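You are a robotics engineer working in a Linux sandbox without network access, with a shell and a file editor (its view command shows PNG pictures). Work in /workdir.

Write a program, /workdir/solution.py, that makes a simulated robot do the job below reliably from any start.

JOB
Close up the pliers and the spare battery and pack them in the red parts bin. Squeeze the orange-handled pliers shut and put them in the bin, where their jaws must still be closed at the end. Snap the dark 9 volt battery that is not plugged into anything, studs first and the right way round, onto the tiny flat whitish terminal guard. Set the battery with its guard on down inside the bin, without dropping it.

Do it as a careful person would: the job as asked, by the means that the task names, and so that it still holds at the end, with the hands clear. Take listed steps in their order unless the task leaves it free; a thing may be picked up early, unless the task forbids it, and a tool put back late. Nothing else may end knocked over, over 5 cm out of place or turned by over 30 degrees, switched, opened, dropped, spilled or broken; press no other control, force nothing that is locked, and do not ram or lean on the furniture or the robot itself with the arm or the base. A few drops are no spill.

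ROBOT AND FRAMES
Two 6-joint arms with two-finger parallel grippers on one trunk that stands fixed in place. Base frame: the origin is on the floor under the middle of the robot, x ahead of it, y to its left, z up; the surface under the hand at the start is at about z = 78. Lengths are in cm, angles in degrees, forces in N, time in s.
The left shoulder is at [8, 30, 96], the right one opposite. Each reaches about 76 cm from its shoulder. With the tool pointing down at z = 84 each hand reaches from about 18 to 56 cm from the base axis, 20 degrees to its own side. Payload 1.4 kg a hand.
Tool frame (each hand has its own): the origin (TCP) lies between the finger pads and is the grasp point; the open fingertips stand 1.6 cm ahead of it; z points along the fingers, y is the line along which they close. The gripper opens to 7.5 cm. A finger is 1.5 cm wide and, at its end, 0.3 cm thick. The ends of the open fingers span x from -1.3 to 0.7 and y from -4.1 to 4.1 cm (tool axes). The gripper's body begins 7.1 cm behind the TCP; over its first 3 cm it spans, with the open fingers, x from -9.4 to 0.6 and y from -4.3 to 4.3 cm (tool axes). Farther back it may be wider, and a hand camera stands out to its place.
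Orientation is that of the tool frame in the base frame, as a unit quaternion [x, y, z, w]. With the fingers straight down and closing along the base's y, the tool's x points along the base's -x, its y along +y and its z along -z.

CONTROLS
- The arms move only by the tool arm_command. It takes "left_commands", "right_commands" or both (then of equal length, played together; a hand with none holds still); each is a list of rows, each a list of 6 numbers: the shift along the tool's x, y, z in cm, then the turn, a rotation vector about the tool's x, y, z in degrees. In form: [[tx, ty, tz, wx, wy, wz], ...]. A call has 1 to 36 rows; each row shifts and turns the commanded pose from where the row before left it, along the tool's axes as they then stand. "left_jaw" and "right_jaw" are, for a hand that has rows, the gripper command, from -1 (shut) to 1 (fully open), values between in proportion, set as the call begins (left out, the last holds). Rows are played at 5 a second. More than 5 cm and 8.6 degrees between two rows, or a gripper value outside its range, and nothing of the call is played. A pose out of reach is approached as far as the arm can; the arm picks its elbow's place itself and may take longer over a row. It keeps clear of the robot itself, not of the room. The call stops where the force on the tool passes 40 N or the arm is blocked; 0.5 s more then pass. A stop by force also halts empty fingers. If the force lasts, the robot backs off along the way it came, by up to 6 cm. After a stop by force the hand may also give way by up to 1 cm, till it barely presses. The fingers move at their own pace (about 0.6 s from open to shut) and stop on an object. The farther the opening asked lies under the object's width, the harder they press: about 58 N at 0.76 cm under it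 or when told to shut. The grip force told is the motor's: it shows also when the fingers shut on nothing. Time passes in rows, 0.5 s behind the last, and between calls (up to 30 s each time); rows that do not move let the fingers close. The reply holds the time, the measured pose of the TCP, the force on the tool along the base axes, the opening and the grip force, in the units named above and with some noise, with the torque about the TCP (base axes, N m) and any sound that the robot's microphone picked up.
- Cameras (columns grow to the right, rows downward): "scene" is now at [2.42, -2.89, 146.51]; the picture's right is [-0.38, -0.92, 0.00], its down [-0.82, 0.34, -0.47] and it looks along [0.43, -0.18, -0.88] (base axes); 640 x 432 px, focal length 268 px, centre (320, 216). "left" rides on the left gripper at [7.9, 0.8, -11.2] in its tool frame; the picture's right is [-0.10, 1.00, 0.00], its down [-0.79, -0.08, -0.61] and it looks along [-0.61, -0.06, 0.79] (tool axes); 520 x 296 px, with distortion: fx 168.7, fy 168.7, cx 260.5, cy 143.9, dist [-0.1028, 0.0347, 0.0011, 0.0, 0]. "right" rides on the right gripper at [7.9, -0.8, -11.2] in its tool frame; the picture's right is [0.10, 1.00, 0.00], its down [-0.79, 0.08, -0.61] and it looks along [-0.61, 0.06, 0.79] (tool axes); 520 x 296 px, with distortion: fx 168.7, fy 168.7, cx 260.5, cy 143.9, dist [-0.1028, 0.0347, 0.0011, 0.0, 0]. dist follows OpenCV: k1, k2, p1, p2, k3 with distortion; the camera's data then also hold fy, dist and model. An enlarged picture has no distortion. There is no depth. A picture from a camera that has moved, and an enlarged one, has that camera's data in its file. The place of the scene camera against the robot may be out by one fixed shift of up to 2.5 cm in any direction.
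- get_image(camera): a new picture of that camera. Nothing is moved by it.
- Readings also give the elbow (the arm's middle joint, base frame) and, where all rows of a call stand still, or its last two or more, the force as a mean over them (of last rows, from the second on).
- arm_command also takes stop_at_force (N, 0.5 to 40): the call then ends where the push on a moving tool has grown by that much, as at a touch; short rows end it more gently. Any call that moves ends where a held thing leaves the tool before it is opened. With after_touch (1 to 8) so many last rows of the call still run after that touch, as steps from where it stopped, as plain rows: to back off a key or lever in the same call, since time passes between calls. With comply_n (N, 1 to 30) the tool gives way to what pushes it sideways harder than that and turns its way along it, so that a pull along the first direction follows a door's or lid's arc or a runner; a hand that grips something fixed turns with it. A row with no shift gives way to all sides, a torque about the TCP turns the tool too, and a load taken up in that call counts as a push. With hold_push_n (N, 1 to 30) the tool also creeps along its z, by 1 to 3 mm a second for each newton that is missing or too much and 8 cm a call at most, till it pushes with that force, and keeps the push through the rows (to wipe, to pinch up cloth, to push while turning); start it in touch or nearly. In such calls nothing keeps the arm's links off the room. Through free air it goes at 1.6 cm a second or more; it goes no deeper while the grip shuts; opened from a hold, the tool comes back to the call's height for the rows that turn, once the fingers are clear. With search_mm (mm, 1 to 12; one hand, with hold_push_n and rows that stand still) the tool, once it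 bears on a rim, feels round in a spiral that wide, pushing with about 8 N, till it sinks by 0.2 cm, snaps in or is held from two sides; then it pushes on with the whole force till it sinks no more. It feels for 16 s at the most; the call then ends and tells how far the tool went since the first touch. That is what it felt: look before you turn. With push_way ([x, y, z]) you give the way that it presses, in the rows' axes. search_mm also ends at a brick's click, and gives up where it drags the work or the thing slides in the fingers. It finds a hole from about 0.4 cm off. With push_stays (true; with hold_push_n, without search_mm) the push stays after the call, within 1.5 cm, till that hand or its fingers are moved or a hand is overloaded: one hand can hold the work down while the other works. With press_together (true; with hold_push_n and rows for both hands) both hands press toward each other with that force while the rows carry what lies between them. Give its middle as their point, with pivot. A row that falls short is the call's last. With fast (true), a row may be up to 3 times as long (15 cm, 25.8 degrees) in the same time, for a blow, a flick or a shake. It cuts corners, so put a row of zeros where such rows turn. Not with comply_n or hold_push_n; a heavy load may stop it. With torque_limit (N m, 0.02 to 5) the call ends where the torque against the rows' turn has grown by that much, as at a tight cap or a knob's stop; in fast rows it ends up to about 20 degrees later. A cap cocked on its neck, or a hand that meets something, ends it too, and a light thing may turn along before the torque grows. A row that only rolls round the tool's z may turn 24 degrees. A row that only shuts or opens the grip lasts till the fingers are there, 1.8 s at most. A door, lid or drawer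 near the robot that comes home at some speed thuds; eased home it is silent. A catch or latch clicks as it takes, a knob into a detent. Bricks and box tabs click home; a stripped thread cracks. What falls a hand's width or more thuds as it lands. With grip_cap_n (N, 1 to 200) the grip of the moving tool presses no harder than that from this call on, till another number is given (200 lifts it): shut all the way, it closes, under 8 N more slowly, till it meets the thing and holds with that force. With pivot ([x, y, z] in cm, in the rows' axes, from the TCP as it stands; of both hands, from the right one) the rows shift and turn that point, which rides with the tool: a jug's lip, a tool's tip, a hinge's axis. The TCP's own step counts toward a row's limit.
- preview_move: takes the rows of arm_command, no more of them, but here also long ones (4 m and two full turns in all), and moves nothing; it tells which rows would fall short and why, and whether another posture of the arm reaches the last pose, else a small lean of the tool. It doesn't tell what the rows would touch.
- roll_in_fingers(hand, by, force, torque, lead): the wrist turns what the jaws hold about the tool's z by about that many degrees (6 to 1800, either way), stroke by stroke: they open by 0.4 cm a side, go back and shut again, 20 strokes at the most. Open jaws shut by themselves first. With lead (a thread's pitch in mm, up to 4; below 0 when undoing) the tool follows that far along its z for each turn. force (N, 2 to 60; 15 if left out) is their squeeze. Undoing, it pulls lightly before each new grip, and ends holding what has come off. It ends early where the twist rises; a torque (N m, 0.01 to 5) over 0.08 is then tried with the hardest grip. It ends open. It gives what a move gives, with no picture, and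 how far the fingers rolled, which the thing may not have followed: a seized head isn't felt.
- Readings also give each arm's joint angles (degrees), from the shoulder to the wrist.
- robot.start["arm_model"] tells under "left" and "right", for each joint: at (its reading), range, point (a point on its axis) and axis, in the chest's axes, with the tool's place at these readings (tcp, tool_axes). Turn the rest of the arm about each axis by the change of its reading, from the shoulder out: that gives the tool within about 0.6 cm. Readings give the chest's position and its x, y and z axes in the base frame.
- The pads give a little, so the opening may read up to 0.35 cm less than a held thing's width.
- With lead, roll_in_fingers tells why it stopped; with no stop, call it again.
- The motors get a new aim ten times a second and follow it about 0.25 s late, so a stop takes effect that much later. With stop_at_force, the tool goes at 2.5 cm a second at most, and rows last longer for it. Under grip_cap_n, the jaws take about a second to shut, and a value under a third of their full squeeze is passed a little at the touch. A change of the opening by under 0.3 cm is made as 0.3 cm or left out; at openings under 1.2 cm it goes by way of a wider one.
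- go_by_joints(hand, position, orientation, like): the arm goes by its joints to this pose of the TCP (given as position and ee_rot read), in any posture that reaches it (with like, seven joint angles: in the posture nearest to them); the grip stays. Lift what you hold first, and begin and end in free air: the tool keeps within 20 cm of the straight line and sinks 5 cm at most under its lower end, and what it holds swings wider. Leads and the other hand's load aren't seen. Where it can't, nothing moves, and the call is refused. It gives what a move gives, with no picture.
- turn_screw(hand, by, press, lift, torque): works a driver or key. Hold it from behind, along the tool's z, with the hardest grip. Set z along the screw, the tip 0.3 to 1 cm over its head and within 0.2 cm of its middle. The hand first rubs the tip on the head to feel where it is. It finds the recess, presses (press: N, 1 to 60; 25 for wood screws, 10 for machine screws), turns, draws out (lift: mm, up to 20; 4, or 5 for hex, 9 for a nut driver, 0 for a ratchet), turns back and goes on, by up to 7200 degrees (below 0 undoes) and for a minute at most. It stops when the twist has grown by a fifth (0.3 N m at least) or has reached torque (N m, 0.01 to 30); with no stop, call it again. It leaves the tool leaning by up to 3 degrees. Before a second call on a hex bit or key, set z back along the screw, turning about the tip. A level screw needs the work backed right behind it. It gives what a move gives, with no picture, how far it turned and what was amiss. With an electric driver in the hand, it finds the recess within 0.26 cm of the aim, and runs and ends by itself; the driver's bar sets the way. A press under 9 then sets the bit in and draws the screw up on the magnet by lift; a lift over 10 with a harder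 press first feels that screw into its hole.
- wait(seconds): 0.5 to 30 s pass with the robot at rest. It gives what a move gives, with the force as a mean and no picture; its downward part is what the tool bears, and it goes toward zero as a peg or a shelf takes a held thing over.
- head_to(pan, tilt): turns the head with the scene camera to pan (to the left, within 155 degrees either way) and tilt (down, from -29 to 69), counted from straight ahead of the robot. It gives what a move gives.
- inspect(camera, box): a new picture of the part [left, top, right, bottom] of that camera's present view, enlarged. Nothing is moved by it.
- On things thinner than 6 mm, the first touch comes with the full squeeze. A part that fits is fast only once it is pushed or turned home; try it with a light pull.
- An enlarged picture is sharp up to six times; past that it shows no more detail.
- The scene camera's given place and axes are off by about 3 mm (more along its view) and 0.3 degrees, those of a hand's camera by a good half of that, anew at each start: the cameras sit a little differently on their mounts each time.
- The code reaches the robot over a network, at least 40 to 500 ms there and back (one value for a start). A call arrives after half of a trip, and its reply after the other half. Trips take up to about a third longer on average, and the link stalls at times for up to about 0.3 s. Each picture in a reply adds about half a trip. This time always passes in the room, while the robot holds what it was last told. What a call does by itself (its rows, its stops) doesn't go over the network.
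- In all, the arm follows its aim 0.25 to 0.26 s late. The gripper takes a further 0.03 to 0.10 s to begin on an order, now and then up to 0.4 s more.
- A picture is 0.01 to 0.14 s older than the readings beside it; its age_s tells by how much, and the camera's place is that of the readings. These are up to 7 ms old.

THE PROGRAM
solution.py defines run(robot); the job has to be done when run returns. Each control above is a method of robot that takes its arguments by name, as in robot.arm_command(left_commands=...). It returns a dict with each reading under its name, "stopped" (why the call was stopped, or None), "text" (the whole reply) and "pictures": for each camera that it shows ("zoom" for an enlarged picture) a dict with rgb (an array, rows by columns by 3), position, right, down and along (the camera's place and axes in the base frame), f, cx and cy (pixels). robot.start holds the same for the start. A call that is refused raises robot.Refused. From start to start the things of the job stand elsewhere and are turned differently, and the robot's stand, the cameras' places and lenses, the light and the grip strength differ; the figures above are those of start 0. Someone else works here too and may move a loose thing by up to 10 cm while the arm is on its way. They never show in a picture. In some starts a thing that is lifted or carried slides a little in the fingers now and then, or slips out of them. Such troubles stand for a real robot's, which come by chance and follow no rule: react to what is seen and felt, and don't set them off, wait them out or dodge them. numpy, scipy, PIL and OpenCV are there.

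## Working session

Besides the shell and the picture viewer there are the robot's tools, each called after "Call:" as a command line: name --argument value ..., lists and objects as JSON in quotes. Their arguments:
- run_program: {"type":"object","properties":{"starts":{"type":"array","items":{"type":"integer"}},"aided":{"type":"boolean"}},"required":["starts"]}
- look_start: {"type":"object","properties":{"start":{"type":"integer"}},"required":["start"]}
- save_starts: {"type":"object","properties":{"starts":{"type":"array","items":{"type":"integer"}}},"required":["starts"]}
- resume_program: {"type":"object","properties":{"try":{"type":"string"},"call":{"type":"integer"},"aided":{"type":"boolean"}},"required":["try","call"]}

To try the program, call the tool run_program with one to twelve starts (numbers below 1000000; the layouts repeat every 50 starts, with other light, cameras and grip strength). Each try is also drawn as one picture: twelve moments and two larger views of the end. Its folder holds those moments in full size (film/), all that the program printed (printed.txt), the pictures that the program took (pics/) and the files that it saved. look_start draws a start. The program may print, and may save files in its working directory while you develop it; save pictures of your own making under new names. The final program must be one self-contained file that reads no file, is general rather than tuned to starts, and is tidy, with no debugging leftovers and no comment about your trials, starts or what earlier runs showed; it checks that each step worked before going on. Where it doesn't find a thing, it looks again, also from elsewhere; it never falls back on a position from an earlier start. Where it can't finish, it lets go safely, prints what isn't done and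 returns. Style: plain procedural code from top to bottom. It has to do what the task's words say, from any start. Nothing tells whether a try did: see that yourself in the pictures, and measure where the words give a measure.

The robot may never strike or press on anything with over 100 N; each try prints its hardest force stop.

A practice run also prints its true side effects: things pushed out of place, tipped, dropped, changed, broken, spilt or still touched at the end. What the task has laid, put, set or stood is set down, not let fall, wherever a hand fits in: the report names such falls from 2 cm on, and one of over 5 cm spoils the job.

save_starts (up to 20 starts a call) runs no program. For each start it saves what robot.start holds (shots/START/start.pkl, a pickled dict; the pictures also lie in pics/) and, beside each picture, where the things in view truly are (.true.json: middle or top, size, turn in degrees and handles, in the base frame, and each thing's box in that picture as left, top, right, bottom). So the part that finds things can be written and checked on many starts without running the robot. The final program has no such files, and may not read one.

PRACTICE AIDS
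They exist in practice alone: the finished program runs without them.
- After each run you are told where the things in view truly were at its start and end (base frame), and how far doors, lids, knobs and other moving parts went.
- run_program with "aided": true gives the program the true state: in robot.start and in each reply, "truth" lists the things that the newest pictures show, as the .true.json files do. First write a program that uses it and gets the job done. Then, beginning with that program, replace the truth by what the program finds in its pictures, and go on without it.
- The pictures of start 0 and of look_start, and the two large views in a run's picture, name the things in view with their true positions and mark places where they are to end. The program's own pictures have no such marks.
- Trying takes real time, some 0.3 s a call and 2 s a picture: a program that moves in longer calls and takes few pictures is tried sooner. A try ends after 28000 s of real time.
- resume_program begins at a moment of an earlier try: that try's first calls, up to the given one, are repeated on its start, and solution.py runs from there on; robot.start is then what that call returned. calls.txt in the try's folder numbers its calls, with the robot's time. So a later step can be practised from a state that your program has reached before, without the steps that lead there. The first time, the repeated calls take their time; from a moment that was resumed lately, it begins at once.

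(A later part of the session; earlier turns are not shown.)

View /workdir/v/a.png

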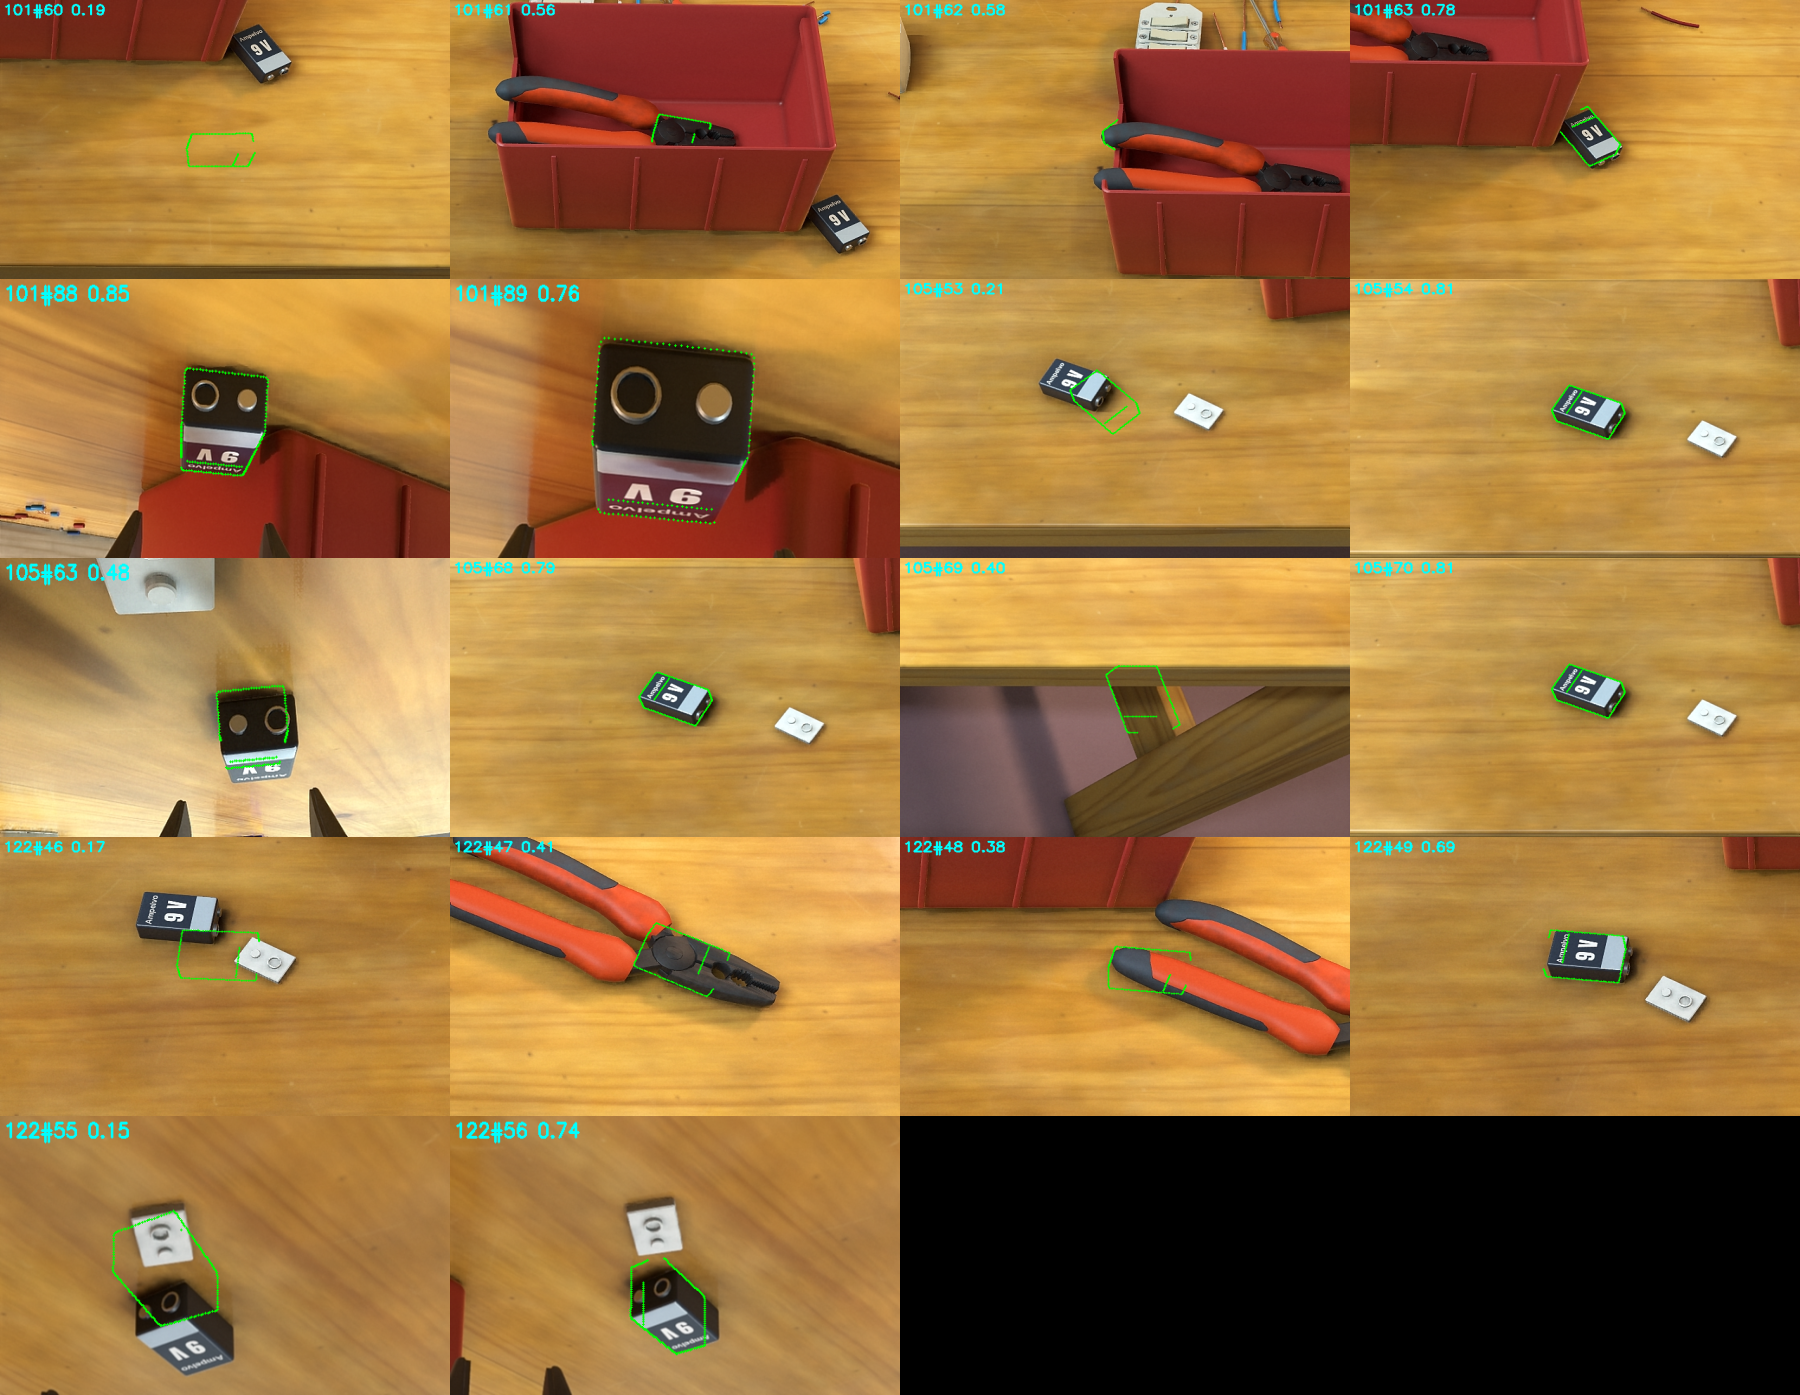

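```bash
cd /workdir && wc -l src/* && cat src/a_shapes.py src/b_plan.py
```

```text
  248 src/a_shapes.py
  325 src/b_plan.py
  308 src/c_sight.py
  195 src/d_motion.py
  156 src/e_look.py
  255 src/f_job.py
 1487 total
"""Squeezes the pliers shut and packs them in the red bin, then snaps the spare battery onto its guard and packs it too.

Poses are 4 x 4 matrices in cm. The things are found by fitting their outlines to the pictures. The hands do not lie
quite where their readings say, so before each close move a hand's own camera is used to set its readings right.
"""
import functools
import itertools

import cv2
import numpy as np
from numpy.linalg import inv, norm
from scipy.spatial import ConvexHull
from scipy.spatial.transform import Rotation

TABLE = 78.0
FULL_GAP = 7.5
SIDE = {"left": 1, "right": -1}

link = {}       # the robot and its newest readings
cameras = {}    # for each camera: its whole view; for a hand's camera, as seen from the tool
error = {}      # for each hand: the shift and turn from its reading to where it is seen to be
wanted = {}     # for each hand: the reading that it was last sent to
aim = {}        # for each hand: the pose that its motors are told, which its soft joints stay short of
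things = {}     # for each thing: its pose
state = {}      # what else is known of the things
held = {}       # the thing that is carried: its name, the hand, its pose in the tool frame and the fingers' gap
dice = np.random.default_rng(0)


class Trouble(Exception):
    """A step did not work."""


# ---------------------------------------------------------------- poses

def turn(axes, degrees):
    return Rotation.from_euler(axes, degrees, degrees=True).as_matrix()


def rotation(vector):
    return Rotation.from_rotvec(vector, degrees=True).as_matrix()


def rotation_vector(axes):
    return Rotation.from_matrix(axes).as_rotvec(degrees=True)


def frame(place=(0, 0, 0), axes=np.eye(3)):
    place, axes = np.asarray(place, float), np.asarray(axes)
    pose = np.zeros(np.broadcast_shapes(place.shape[:-1], axes.shape[:-2]) + (4, 4))
    pose[..., :3, :3], pose[..., :3, 3], pose[..., 3, 3] = axes, place, 1
    return pose


def apply(pose, points):
    points = np.asarray(points, float)
    if points.ndim == 1:
        return pose[..., :3, :3] @ points + pose[..., :3, 3]
    return points @ np.swapaxes(pose[..., :3, :3], -1, -2) + pose[..., None, :3, 3]


def moved(pose, shift):
    return frame(pose[..., :3, 3] + shift, pose[..., :3, :3])


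def raised(pose, height):
    return moved(pose, np.multiply.outer(height, (0, 0, 1)))


def turned(pose, axes, about):
    return frame(about - axes @ about, axes) @ pose


def squared(pose, way, about):
    """The pose, turned till the nearest of its axes lies along the way."""
    shares = way @ pose[:3, :3]
    nearest = abs(shares).argmax()
    return turned(pose, Rotation.align_vectors(way, pose[:3, nearest] * np.sign(shares[nearest]))[0].as_matrix(), about)


def difference(pose, other):
    """The shift and the rotation vector that lead from one pose to the other."""
    return other[..., :3, 3] - pose[..., :3, 3], rotation_vector(other[..., :3, :3] @ inv(pose[..., :3, :3]))


def between(pose, other, share):
    shift, angle = difference(pose, other)
    return frame(pose[:3, 3] + np.multiply.outer(share, shift), rotation(np.multiply.outer(share, angle)) @ pose[:3, :3])


def pointing(yaw, pitch=0.0):
    """Tool axes with the fingers down, the hand's camera looking toward yaw, the fingers swung that way by pitch."""
    return turn("z", yaw) @ np.diag([-1.0, 1, -1]) @ turn("y", -pitch)


# ---------------------------------------------------------------- shapes

GREYER, DARKER, BRIGHTER = (-0.5, -0.5, 1), (-0.33, -0.33, -0.33), (0.33, 0.33, 0.33)
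GREY, RED, CASE, GRIP, GRIP_ON_RED, LABEL, CREASE = range(7)    # kinds of edge; the last two lie inside a thing's outline
CUES = {GREY: [GREYER], RED: [(1, -1.6, 0.3)], CASE: [GREYER, DARKER], GRIP: [(0.26, -1.3, 1.04), (0.09, 0, -0.09)],
        GRIP_ON_RED: [GREYER, (-0.4, 2, -1.6)], LABEL: [DARKER], CREASE: [GREYER, BRIGHTER]}    # mixes of colour that show them
CIRCLE = [(np.cos(a), np.sin(a)) for a in np.arange(16) * np.pi / 8]
BIN_FLOOR = 0.4
GUARD_TOP = 0.4
STUDS_MEET = 0.6        # the battery's height over the table when its studs bear on the guard's
PLIERS_OPEN = 30
FLANKS = 4              # degrees by which the outer flanks of the shut handles run askew to the jaws


def block(xs, ys, zs):
    return np.array(list(itertools.product(xs, ys, zs)), float)


def rounded_block(xs, ys, zs, radius):
    corners = block(xs, ys, zs)
    signs = np.sign(corners - corners.mean(0))
    ways = block((0, 1), (0, 1), (0, 1))[1:]
    ways /= norm(ways, axis=1)[:, None]
    return (corners[:, None] + signs[:, None] * (ways - 1) * radius).reshape(-1, 3)


def disc(x, y, radius, zs):
    return np.array([(x + radius * c, y + radius * s, z) for c, s in CIRCLE for z in zs])


def piece(corners, cue=None, spacing=0.5):
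    """A convex piece. Each point along its edges comes with the edge's way and the normals of the two faces there."""
    hull = ConvexHull(corners)
    normals, edges = hull.equations[:, :3], []
    for k, face in enumerate(hull.simplices):
        for i, other in enumerate(hull.neighbors[k]):
            if k < other and normals[k] @ normals[other] < 0.9999:
                a, b = corners[np.delete(face, i)]
                count = round(norm(b - a) / spacing)
                edges += [(a + (b - a) * (j + 0.5) / count, (b - a) / norm(b - a), normals[k], normals[other]) for j in range(count)]
    return {"corners": corners[hull.vertices], "planes": np.unique(hull.equations.round(5), axis=0),
            "edges": np.reshape(edges, (-1, 4, 3)), "cue": cue}


def shape(pieces, spacing=1.0):
    """A body made of convex pieces, with points spread over it about that far apart."""
    points = np.vstack([part["corners"] for part in pieces] + [part["edges"][:, 0] for part in pieces])
    outermost = (points @ block(*[(-1, 0, 1)] * 3).T).argmax(0)
    points = points[np.union1d(outermost, np.unique(np.round(points / spacing * 2), axis=0, return_index=True)[1])]
    drawn = [part for part in pieces if part["cue"] is not None] or pieces
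    return {"pieces": pieces, "points": points, "middle": (points.min(0) + points.max(0)) / 2, "size": norm(np.ptp(points, axis=0)),
            "edges": np.vstack([part["edges"] for part in drawn]),
            "cues": np.concatenate([[part["cue"]] * len(part["edges"]) for part in drawn])}


@functools.cache
def pliers_shape(opening, face):
    """Origin under the pivot, x toward the jaws. The curved handle lies toward +y, or with face -1 toward -y."""
    curved = [(-0.6, 1.3, 2.5), (-1.7, 0.35, 3.35), (-2.8, 0.35, 3.42), (-4.6, 1.2, 3.48), (-7, 1.52, 3.92), (-10, 1.72, 4.18),
              (-12, 1.75, 3.92), (-13.3, 1.65, 3.5), (-14.05, 1.9, 3.0), (-14.35, 2.3, 2.55)]
    straight = [(-1.6, 1.1, 2.3), (-2, 0.65, 2.9), (-3.2, 0.27, 3.24), (-5.3, 0.58, 2.67), (-11.5, 0.27, 2.6), (-13.5, 0.42, 2.44),
                (-14.7, 0.65, 2.2), (-15.2, 1.0, 1.85), (-15.4, 1.3, 1.55)]
    jaw = np.array([(x, y, z) for x, y in [(0.5, -1.55), (2, -1.5), (4, -1.15), (5.95, -0.5), (5.95, 0), (0.5, 0)] for z in (0.45, 1.35)])
    pieces = [piece(disc(0, 0, 1.25, (0.3, 1.5)))]
    for sections, side in ((curved, face), (straight, -face)):
        rings = [[(x, (inner + outer + (outer - inner) * c) / 2, 0.9 + min(0.4 * (outer - inner), 0.9) * s) for c, s in CIRCLE]
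                 for x, inner, outer in sections]
        half = [(np.array(a + b), GRIP) for a, b in zip(rings, rings[1:])] + [(jaw, GREY), (block((-1.7, 0.2), (0, 1.6), (0.6, 1.2)), None)]
        pieces += [piece(corners * [1, side, 1] @ turn("z", side * opening / 2), cue, 0.4) for corners, cue in half]
    return shape(pieces, 2.0)


@functools.cache
def bin_shape():
    """Origin under the middle, the low front wall toward -y. The pieces: back, sides, front, floor and two front posts."""
    pieces = []
    for xs, ys, height in (((-1, 1), (0.96, 1), 12.5), ((-1, -0.96), (-1, 1), 12.5), ((0.96, 1), (-1, 1), 12.5), ((-1, 1), (-1, -0.97), 6.8),
                           ((-1, 1), (-1, 1), BIN_FLOOR), ((-1, -0.83), (-1, -0.97), 12.5), ((0.83, 1), (-1, -0.97), 12.5)):
        corners = block(xs, ys, (0, height))
        corners[:, :2] *= [7.0, 11.3] + corners[:, 2:] * 0.036
        pieces.append(piece(corners, RED, 0.4))
    return shape(pieces)


def guard_plate(top):
    return piece(rounded_block((-1.51, 1.51), (-1.01, 1.01), (top - GUARD_TOP, top), 0.04), GREY, 0.08)


@functools.cache
def guard_shape():
    """Origin under the middle, the ring toward +x and the small stud toward -x."""
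    top = piece(block((-1.49, 1.49), (-0.99, 0.99), (GUARD_TOP - 0.02, GUARD_TOP - 0.01)), CREASE, 0.11)
    return shape([guard_plate(GUARD_TOP), top, piece(block((-1, 1), (-0.35, 0.35), (0.3, 0.6)))])


@functools.cache
def battery_shape(guarded):
    """Origin between the ends of the studs, the small one toward +x; the labels' dark parts end short of that end."""
    case = piece(rounded_block((-1.3, 1.3), (-0.85, 0.85), (0.25, 4.65), 0.1), CASE, 0.1)
    labels = piece(block((-1.1, 1.1), (-0.85, 0.85), (1.44, 4.5)), LABEL, 0.1)
    labels["edges"] = labels["edges"][(labels["edges"][:, 0, 2] < 1.45) & (abs(labels["edges"][:, 1, 0]) > 0.9)]
    return shape([case, labels, piece(block((-1, 0.9), (-0.35, 0.35), (0, 0.3)))] + [guard_plate(0)] * guarded)


def shape_of(name):
    if name == "pliers":
        return pliers_shape(state["opening"], state["face"])
    if name == "battery":
        return battery_shape(state["guarded"])
    return bin_shape() if name == "bin" else guard_shape()


def hand_shape(hand, gap):
    return gripper_shape(SIDE[hand], round(gap * 5) / 5)


@functools.cache
def gripper_shape(side, gap):
    """In the tool frame: the fingers, the gripper's body, the wrist, the camera and its stalk."""
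    tip = block((-0.8, 0.6), (0, 0.3), (1.6,))
    middle = np.array([(0.7, 0, -1.5), (-3.4, 0, -1.5), (-3.4, 0.6, -1.5), (0.7, 0.9, -1.5)])
    root = block((-9.5, 0.8), (0, 2.3), (-5.3, -7.1))
    parts = [(np.vstack(pair) + [0, gap / 2, 0]) * [1, way, 1] for pair in ((tip, middle), (middle, root)) for way in (1, -1)]
    parts += [block((-9.6, 0.8), (-4.3, 4.3), (-8.5, -5.8)), block((-9.4, -7), (-1.5, 1.5), (-11.3, -8.5)),
              disc(-4.4, 0, 3, (-8.5, -21))[np.arange(32) % 4 < 2],
              block((-1.1, 1.1), (-1.1, 1.1), (-1.1, 1.1)) @ turn("y", 38) + [8.7, 0.85 * side, -12.0],
              np.vstack([block((x,), (y - 0.4, y + 0.4), (-12.3, -11.4)) for x, y in ((-1.5, 0), (7.5, 0.8 * side))])]
    return shape([piece(corners, spacing=1.0) for corners in parts])


def middle_of(name, pose):
    return apply(pose, shape_of(name)["middle"])


def lowest(poses, points):
    return (poses[..., 2, :3] @ points.T).min(-1) + poses[..., 2, 3]


def resting(name, poses, floor=TABLE):
    return raised(poses, floor - lowest(poses, shape_of(name)["points"]))


def in_bin(name, pose):
    return name != "bin" and "bin" in things and (abs(apply(inv(things["bin"]), middle_of(name, pose))[:2]) < (7, 11.3)).all()


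def is_packed(name):
    return name in things and name != held.get("name") and in_bin(name, things[name])


def levelled(name, pose):
    """The nearest pose in which the thing rests on one of its sides."""
    return resting(name, squared(pose, (0, 0, 1), middle_of(name, pose)), TABLE + BIN_FLOOR * in_bin(name, pose))


# ---------------------------------------------------------------- the arms

UPPER_ARM, FOREARM, ELBOW_STRAIGHT, WRIST, HAND, OFFSET = 26.4, 25.23, 13.76, 7.4, 16.63, 4.4
LEAST_BEND = 14     # degrees; a straighter arm cannot be steered finely
TRUNK = 12          # cm ahead of the shoulders that the wrist has to stay
LEVEL_TOOL = np.array([[0, 0, 1.0], [0, 1, 0], [-1, 0, 0]])


def shoulder(hand):
    return np.array([6.0, 30 * SIDE[hand], 96])


def as_seen(hand, pose):
    shift, axes = error[hand]
    return frame(pose[..., :3, 3] + shift, axes @ pose[..., :3, :3])


def as_read(hand, pose):
    shift, axes = error[hand]
    return frame(pose[..., :3, 3] - shift, axes.T @ pose[..., :3, :3])


def reading(hand):
    return frame(link[hand + "_position"], Rotation.from_quat(link[hand + "_ee_rot"]).as_matrix())


def tool(hand):
    return as_seen(hand, reading(hand))


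def gap_of(hand):
    return link[hand + "_finger_gap"]


def joints(hand, poses):
    """The six joint angles that come nearest to tool poses, and how many degrees they keep from the arm's limits."""
    poses = as_read(hand, poses.reshape(-1, 4, 4))
    wrist = apply(poses, (-OFFSET, 0, -HAND)) - shoulder(hand)
    swing = np.degrees(np.arctan2(wrist[:, 1], wrist[:, 0]))
    axes = turn("z", -swing[:, None]) @ poses[:, :3, :3]
    dip, slant = np.arctan2(-axes[:, 2, 2], axes[:, 0, 2]), np.arcsin(np.clip(axes[:, 1, 2], -1, 1))
    out = np.hypot(wrist[:, 0], wrist[:, 1]) - 2 - WRIST * np.cos(dip)
    up = wrist[:, 2] + WRIST * np.sin(dip)
    span = np.hypot(out, up)
    bend = np.arccos(np.clip((span ** 2 - UPPER_ARM ** 2 - FOREARM ** 2) / (2 * UPPER_ARM * FOREARM), -1, np.cos(np.radians(LEAST_BEND))))
    lean = 90 - np.degrees(np.arctan2(up, out) + np.arctan2(FOREARM * np.sin(bend), UPPER_ARM + FOREARM * np.cos(bend)))
    elbow = np.degrees(bend) + ELBOW_STRAIGHT
    dip, slant = np.degrees(dip), np.degrees(slant)
    rest = np.swapaxes(turn("YZ", np.c_[dip, slant]) @ LEVEL_TOOL, 1, 2) @ axes
    q = np.c_[swing, lean, elbow, dip - lean - elbow + 90, slant, np.degrees(np.arctan2(rest[:, 1, 0], rest[:, 0, 0]))]
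    slack = [(UPPER_ARM + FOREARM - span - 0.2) * 5, (wrist[:, 0] - TRUNK) * 4, lean + 40, 165 - elbow,
             88 - abs(q[:, 3]), 80 - abs(slant), 118 - abs(q[:, 5])]
    return q, np.min(slack, axis=0)


def tool_poses(hand, q):
    """The tool poses for rows of joint angles."""
    swing, lean, elbow, flex, slant, roll = q.reshape(-1, 6).T
    dip = lean + elbow - 90 + flex
    falls = np.radians([lean - 90, lean + elbow - 90 - ELBOW_STRAIGHT, dip])
    lengths = np.array([UPPER_ARM, FOREARM, WRIST])
    out, up = 2 + lengths @ np.cos(falls), -lengths @ np.sin(falls)
    wrist = shoulder(hand) + np.c_[out * np.cos(np.radians(swing)), out * np.sin(np.radians(swing)), up]
    axes = turn("ZYZ", np.c_[swing, dip, slant]) @ LEVEL_TOOL @ turn("z", roll[:, None])
    return as_seen(hand, frame(wrist + axes @ [OFFSET, 0, HAND], axes))


def parked(hand):
    """Out of the head's view and the other arm's way, with the hand's camera toward the middle of the table."""
    return as_seen(hand, frame((36, 38 * SIDE[hand], 99), pointing(-45 * SIDE[hand], 35)))


def other_hand(hand):
    return "left" if hand == "right" else "right"


# ---------------------------------------------------------------- room to move

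AMPLE = 3.0         # cm of room that are as good as any more
HOVER = 4.0         # cm above its goal from which a hand goes straight down
PLAY_TO_GRIP, PLAY_TO_LEAVE = 1.6, 0.7      # cm by which the fingers stand wider than the thing
BIN_WALLS = np.array([      # the low corner, the high corner and the way out
    ((-7.5, -11.75, 0), (-6.9, 11.75, 12.5), (-1, 0, 0)), ((6.9, -11.75, 0), (7.5, 11.75, 12.5), (1, 0, 0)),
    ((-7.5, 11.3, 0), (7.5, 11.75, 12.5), (0, 1, 0)), ((-7.5, 10.4, 10.5), (7.5, 11.75, 12.5), (0, 0, 0)),
    ((-7.5, -11.75, 0), (7.5, -10.75, 6.9), (0, -1, 0)),
    ((-7.5, -11.75, 0), (-6.1, -11.1, 12.5), (0, 0, 0)), ((6.1, -11.75, 0), (7.5, -11.1, 12.5), (0, 0, 0))])


def boxes_of(name, pose, bulk):
    """Boxes (pose, low corner, high corner) that enclose a thing; the bin's walls are bulked outward, or below 0 inward."""
    if name == "bin":
        return [(pose, np.minimum(low, low + bulk * out), np.maximum(high, high + bulk * out)) for low, high, out in BIN_WALLS]
    if name == "pliers":
        boxes = []
        for side, length, width in ((state["face"], 14.4, 4.2), (-state["face"], 15.4, 3.0)):
            half = pose @ frame(axes=turn("z", -side * state["opening"] / 2))
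            for corners in (block((-length, -0.5), (0, side * width), (0, 1.8)), block((-0.5, 6), (0, -side * 1.6), (0, 1.4))):
                boxes.append((half, corners.min(0), corners.max(0)))
        return boxes
    return [(pose, shape_of(name)["points"].min(0), shape_of(name)["points"].max(0))]


def obstacles(hand, *left_out, bulk=0):
    boxes = [box for name, pose in things.items() if name not in left_out for box in boxes_of(name, pose, bulk)]
    return boxes + [(parked(other_hand(hand)), (-13, -8, -35), (12, 8, 3))]


def distance(poses, points, boxes):
    """For each pose, how near the points that ride with it come to the boxes."""
    poses = poses.reshape(-1, 4, 4)
    near = np.full(len(poses), 2 * AMPLE)
    points = np.vstack([points.T, np.ones(len(points))]).astype("f4")
    bounds = block(*zip(points[:3].min(1), points[:3].max(1)))
    for pose, low, high in boxes:
        local = inv(moved(pose, pose[:3, :3] @ np.add(low, high) / 2)) @ poses
        half = (np.subtract(high, low) / 2).astype("f4")
        around = apply(local, bounds)
        close = np.flatnonzero((np.maximum(around.min(1), -around.max(1)) - half).max(1) < near)
        for some in np.array_split(close, len(close) // 100 + 1):
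            out = abs(local[some, :3].astype("f4") @ points) - half[:, None]
            gaps = np.sqrt((np.maximum(out, 0) ** 2).sum(1)) + np.minimum(out.max(1), 0)
            near[some] = np.minimum(near[some], gaps.min(1))
    return near


def slack_as_room(slack):
    return (slack - 1) / 4


def room_to_work(hand, poses, gap, boxes, seeing):
    """The room that the hand has at these poses and above them; only its fingertips may come near the table.

    Where it has to see what it does, the line from its camera to its fingertips needs room too.
    """
    points = hand_shape(hand, gap)["points"]
    poses = np.concatenate([poses, raised(poses, HOVER / 2)])
    room = np.minimum(lowest(poses, points[points[:, 2] < -3]) - TABLE, slack_as_room(joints(hand, poses)[1]))
    room[room > -2] = np.minimum(room[room > -2], distance(poses[room > -2], points, boxes))
    if seeing:
        room[room > -2] = np.minimum(room[room > -2], 2 * distance(poses[room > -2], np.linspace((8, 0, -11), (0, 0, 1), 25), boxes))
    return np.minimum(room.reshape(2, -1).min(0), AMPLE)


def room_to_pass(hand, poses):
    """The room that the hand and its load have at these poses."""
    points = hand_shape(hand, gap_of(hand))["points"]
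    if held.get("hand") == hand:
        points = np.vstack([points, apply(held["pose"], shape_of(held["name"])["points"])])
    return np.minimum(distance(poses, points, obstacles(hand, held.get("name"))), lowest(poses, points) - TABLE + 0.5)


def route(hand, goal):
    """A way for the hand: even moves of the joints through two turning points, which are shifted till there is room."""
    ends = np.array([tool(hand), goal])
    first, last = joints(hand, ends)[0]
    stations = np.r_[np.linspace(0, 1, 8, endpoint=False), np.linspace(1, 2, 14, endpoint=False), np.linspace(2, 3, 9)]
    tries = np.zeros((32, 2, 6))
    tries[:, :, 2] = list(itertools.product((0, 4, 8, 12), repeat=2)) * 2
    outward = ends[:, :3, 3] - shoulder(hand)
    tries[16:, :, 3:] = np.cross(outward / norm(outward, axis=1)[:, None], (0, 0, 1.5)) * tries[16:, :, 2:3]
    for spread in np.geomspace(3, 0.4, 14):
        offsets = tries.reshape(-1, 6)
        around = np.tile(ends, (len(tries), 1, 1))
        q, slack = joints(hand, frame(around[:, :3, 3] + offsets[:, :3], rotation(offsets[:, 3:]) @ around[:, :3, :3]))
        corners = np.concatenate([np.tile(first, (len(tries), 1, 1)), q.reshape(-1, 2, 6), np.tile(last, (len(tries), 1, 1))], 1)
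        poses = tool_poses(hand, blend(stations) @ corners)
        room = np.c_[room_to_pass(hand, poses).reshape(len(tries), -1), slack_as_room(slack).reshape(-1, 2)]
        tight = np.exp(-2 * np.maximum(room, 0)) - 4 * np.minimum(room, 0)
        cost = tight[:, 1:].max(1) + 3 * tight.mean(1) + 0.001 * norm(tries * [1, 1, 1, 0.4, 0.4, 0.4], axis=2).sum(1)
        best = cost.argmin()
        way, least = corners[best], room[best, 2:].min()
        if least > AMPLE - 0.5:
            break
        changes = dice.normal(size=tries.shape) * (dice.random(tries.shape) < 0.3) * [1, 1, 1, 3, 3, 2] * spread
        tries = tries[best] + changes * (np.arange(len(tries)) > 0)[:, None, None]
    return tool_poses(hand, blend(np.linspace(0, 3, 601)) @ way), least


def blend(stations):
    return np.maximum(1 - abs(stations[:, None] - np.arange(4)), 0)


# ---------------------------------------------------------------- where to grip and where to put

def grips_of(name):
    """Ways to grip a thing: the hand, the tool's pose in the thing's frame, the width between the fingers and a dislike.

    After repeated trouble the dislikes are shuffled somewhat, so that other grips get their turn.
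    """
    if name == "jaws":
        holds = [((ahead, 0, 0.9), 0.8, yaw, 4.2, (4.2 - ahead) / 4) for ahead in (4.2, 3.2) for yaw in (0, 180)]
    elif name == "pliers":
        holds = [((-4, 0.1 * state["face"], 0.9), 0.9, yaw - FLANKS * state["face"], 6.5, 0) for yaw in (0, 180)]
    elif name == "guard":
        holds = [((0, 0, 0.2), 1.4, yaw + skew, 2 + yaw % 180 / 90 + abs(skew) / 20, abs(skew) / 60)
                 for yaw in range(0, 360, 90) for skew in (-20, 0, 20)]
    else:
        holds = [((0, 0, 3.85), 0.85, yaw, 2.6 if yaw % 180 else 1.7, 0) for yaw in range(0, 360, 90)]
    pitches = (-40, *range(-20, 61, 10)) if name == "battery" else range(-20, 51, 10)
    whims, doubt = np.random.default_rng(state["troubles"]), 0.15 * max(state["troubles"] - 1, 0)
    return [(hand, frame(point - pointing(yaw, pitch) @ (-0.1, 0, depth), pointing(yaw, pitch)), width,
             dislike + abs(pitch - 15) / 200 + doubt * whims.random())
            for hand in SIDE for point, depth, yaw, width, dislike in holds for pitch in pitches]


def present_grip():
    return [(held["hand"], inv(held["pose"]), held["gap"], 0)] if held else []


def on_floor(poses, floor=TABLE):
    """The tool poses, raised where the fingertips would lie under the floor."""
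    return raised(poses, np.maximum(floor - lowest(poses, block((-0.8, 0.6), (0,), (1.6,))), 0))


def rooms(name, poses, grips, onto=None, play=PLAY_TO_GRIP):
    """The room for each grip (rows) with the thing at each of the poses (columns), and the fingers open by so much more.

    The bin's walls count as thick on their far side, or a slim part of the hand would seem to reach through them.
    To set it onto another thing, the camera must see past it and the wrist must stand over it, which limits the pitch.
    A narrow grip is a last resort for that, since the camera cannot tell how the row of studs tilts in it.
    """
    boxes = {hand: obstacles(hand, name, onto, bulk=3 if in_bin(name, poses[0]) else -3) for hand in {grip[0] for grip in grips}}
    room = np.array([room_to_work(hand, on_floor(poses @ grip), min(width + play, FULL_GAP), boxes[hand], onto or play == PLAY_TO_GRIP)
                     for hand, grip, width, _ in grips])
    pitches = np.degrees(np.arcsin([[-grip[1][2, 0]] for grip in grips]))
    most = np.minimum((16 - abs(pitches - 17)) / 3, [[AMPLE if grip[2] > 2 else 0.3] for grip in grips])
    return np.minimum(room, most) if onto else room


def goals_in_bin(name):
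    """For each grip the best pose that is found for the thing on the bin's floor, and what the pose itself is worth.

    The pliers point toward the arm that will bring the battery, since there is room for that beside their jaws.
    """
    body, boxes, goals = shape_of(name), obstacles("left", name), []
    draws = np.random.default_rng(state["troubles"])
    spread, steepest = ((2, 0.1, 6, 15, 2), 33) if name == "pliers" else ((3, 5, 60, 6, 6), 13)
    ways = (np.sign(things["bin"][0, 0] * (things["bin"][1, 3] - 6)) * 90,) if name == "pliers" else (-90, 90)
    for grip in grips_of(name) + present_grip():
        tries = draws.normal(size=(120, 5)) * spread + np.outer(draws.choice(ways, 120), (0, 0, 1, 0, 0))
        for shrink in np.geomspace(0.6, 0.1, 9):
            poses = frame(np.clip(tries[:, :3], (-5, -9, 0), (5, 9, 0)), turn("ZXY", tries[:, 2:])) @ frame(-body["middle"])
            poses = resting(name, things["bin"] @ poses, TABLE + BIN_FLOOR)
            tilt = norm(tries[:, 3:], axis=1)
            own = enough(distance(poses, body["points"], boxes) + 0.3) - 0.3 * (tilt / steepest) ** 2 - np.maximum(tilt - steepest, 0)
            worth = own + enough(rooms(name, poses, [grip], play=PLAY_TO_LEAVE)[0])
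            best = np.argsort(-worth)[:4]
            if worth[best[0]] < -60 * shrink:
                break
            tries = np.vstack([tries[best], np.repeat(tries[best], 12, axis=0) + draws.normal(size=(48, 5)) * spread * shrink])
        goals.append((poses[best[0]], own[best[0]]))
    return [np.array(column) for column in zip(*goals)]


def free_around(points):
    """How much free table there is around the places under the points."""
    cells = np.clip(np.round((points[..., :2] - GRID[0, 0, :2]) * 4).astype(int), 0, np.array(GRID.shape[:2]) - 1)
    return state["free"][cells[..., 0], cells[..., 1]]


def goals_on_table(name):
    """Poses for the thing on free table, and what they are worth."""
    places = GRID[::12, ::12][state["free"][::12, ::12] > 3.5]
    places = places[norm(places[:, :2] - (38, 0), axis=1).argsort()[:80]]
    turns = frame(axes=turn("z", np.arange(0, 360, 30.0)[:, None])) @ frame(-shape_of(name)["middle"])
    poses = resting(name, (frame(places)[:, None] @ turns).reshape(-1, 4, 4))
    poses = poses[free_around(apply(poses, shape_of(name)["points"])).min(1) > 1]
    poses = poses[distance(poses, shape_of(name)["points"], obstacles("left", name)) > 2]
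    return poses, -norm(middle_of(name, poses) - middle_of(name, things[name]), axis=1) / 200


def ease_of_snapping(poses):
    """What poses of the guard are worth for the battery to be set onto it, at best with the grip that picks it up.

    An arm with a well bent elbow lands the battery more exactly than a stretched one.
    """
    grips, seats = present_grip() if held.get("name") == "battery" else grips_of("battery"), raised(poses, STUDS_MEET)
    here = AMPLE if held.get("name") == "battery" else rooms("battery", things["battery"][None], grips)
    there = rooms("battery", seats, grips, "guard", PLAY_TO_LEAVE)
    elbows = np.array([joints(hand, seats @ grip)[0][:, 2] for hand, grip, _, _ in grips])
    return (enough(there) + np.maximum(enough(here), -0.6) - np.maximum(75 - elbows, 0) / 100).max(0)


def goals_for_guard(name):
    poses, nearness = goals_on_table(name)
    return poses, nearness + 2 * ease_of_snapping(poses) - np.maximum(6 - free_around(poses[:, :3, 3]), 0) / 20


def goals_on_guard(_):
    return raised(things["guard"], STUDS_MEET)[None], np.zeros(1)


def choose(name, goals, onto=None):
    """The hand, grip, width and pose for the next move of a thing toward one of the goals, and whether that ends there.

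    Where no grip has room both here and at a goal, the move ends on the table, where the thing can be gripped anew.
    """
    poses, own = goals
    grips = grips_of(name)
    now = present_grip() or grips
    dislikes, dislike_now = (np.array([grip[3:] for grip in some]) for some in (grips, now))
    here = np.full((1, 1), AMPLE) if held else rooms(name, things[name][None], grips)
    there = rooms(name, poses, now, onto, PLAY_TO_LEAVE)
    worth = enough(here) + enough(there) + own - dislike_now
    grip, goal = np.unravel_index(worth.argmax(), worth.shape)
    best, least, move = worth[grip, goal], min(here[grip, 0], there[grip, goal]), (*now[grip][:3], poses[goal], True)
    stops, nearness = goals_on_table(name)
    if least < 1.5 and len(stops):
        at_stop = rooms(name, stops, grips)
        at_goal = rooms(name, poses, grips, onto, PLAY_TO_LEAVE) if held else there
        onward = (enough(at_stop) + (enough(at_goal) + own).max(1)[:, None] - dislikes).max(0)
        worth = enough(here) + enough(rooms(name, stops, now) if held else at_stop) - dislike_now + onward + nearness - (0.6 if held else 0.25)
        grip, stop = np.unravel_index(worth.argmax(), worth.shape)
        if worth[grip, stop] > best:
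            best, move = worth[grip, stop], (*now[grip][:3], stops[stop], False)
    if best < enough(-0.4):
        raise Trouble(f"no hand has room to move the {name}")
    return move


def enough(room):
    """What so much room is worth: the first centimetre counts most."""
    return -1.5 * np.exp(-np.maximum(room, 0)) + 9 * np.minimum(room, 0)
```

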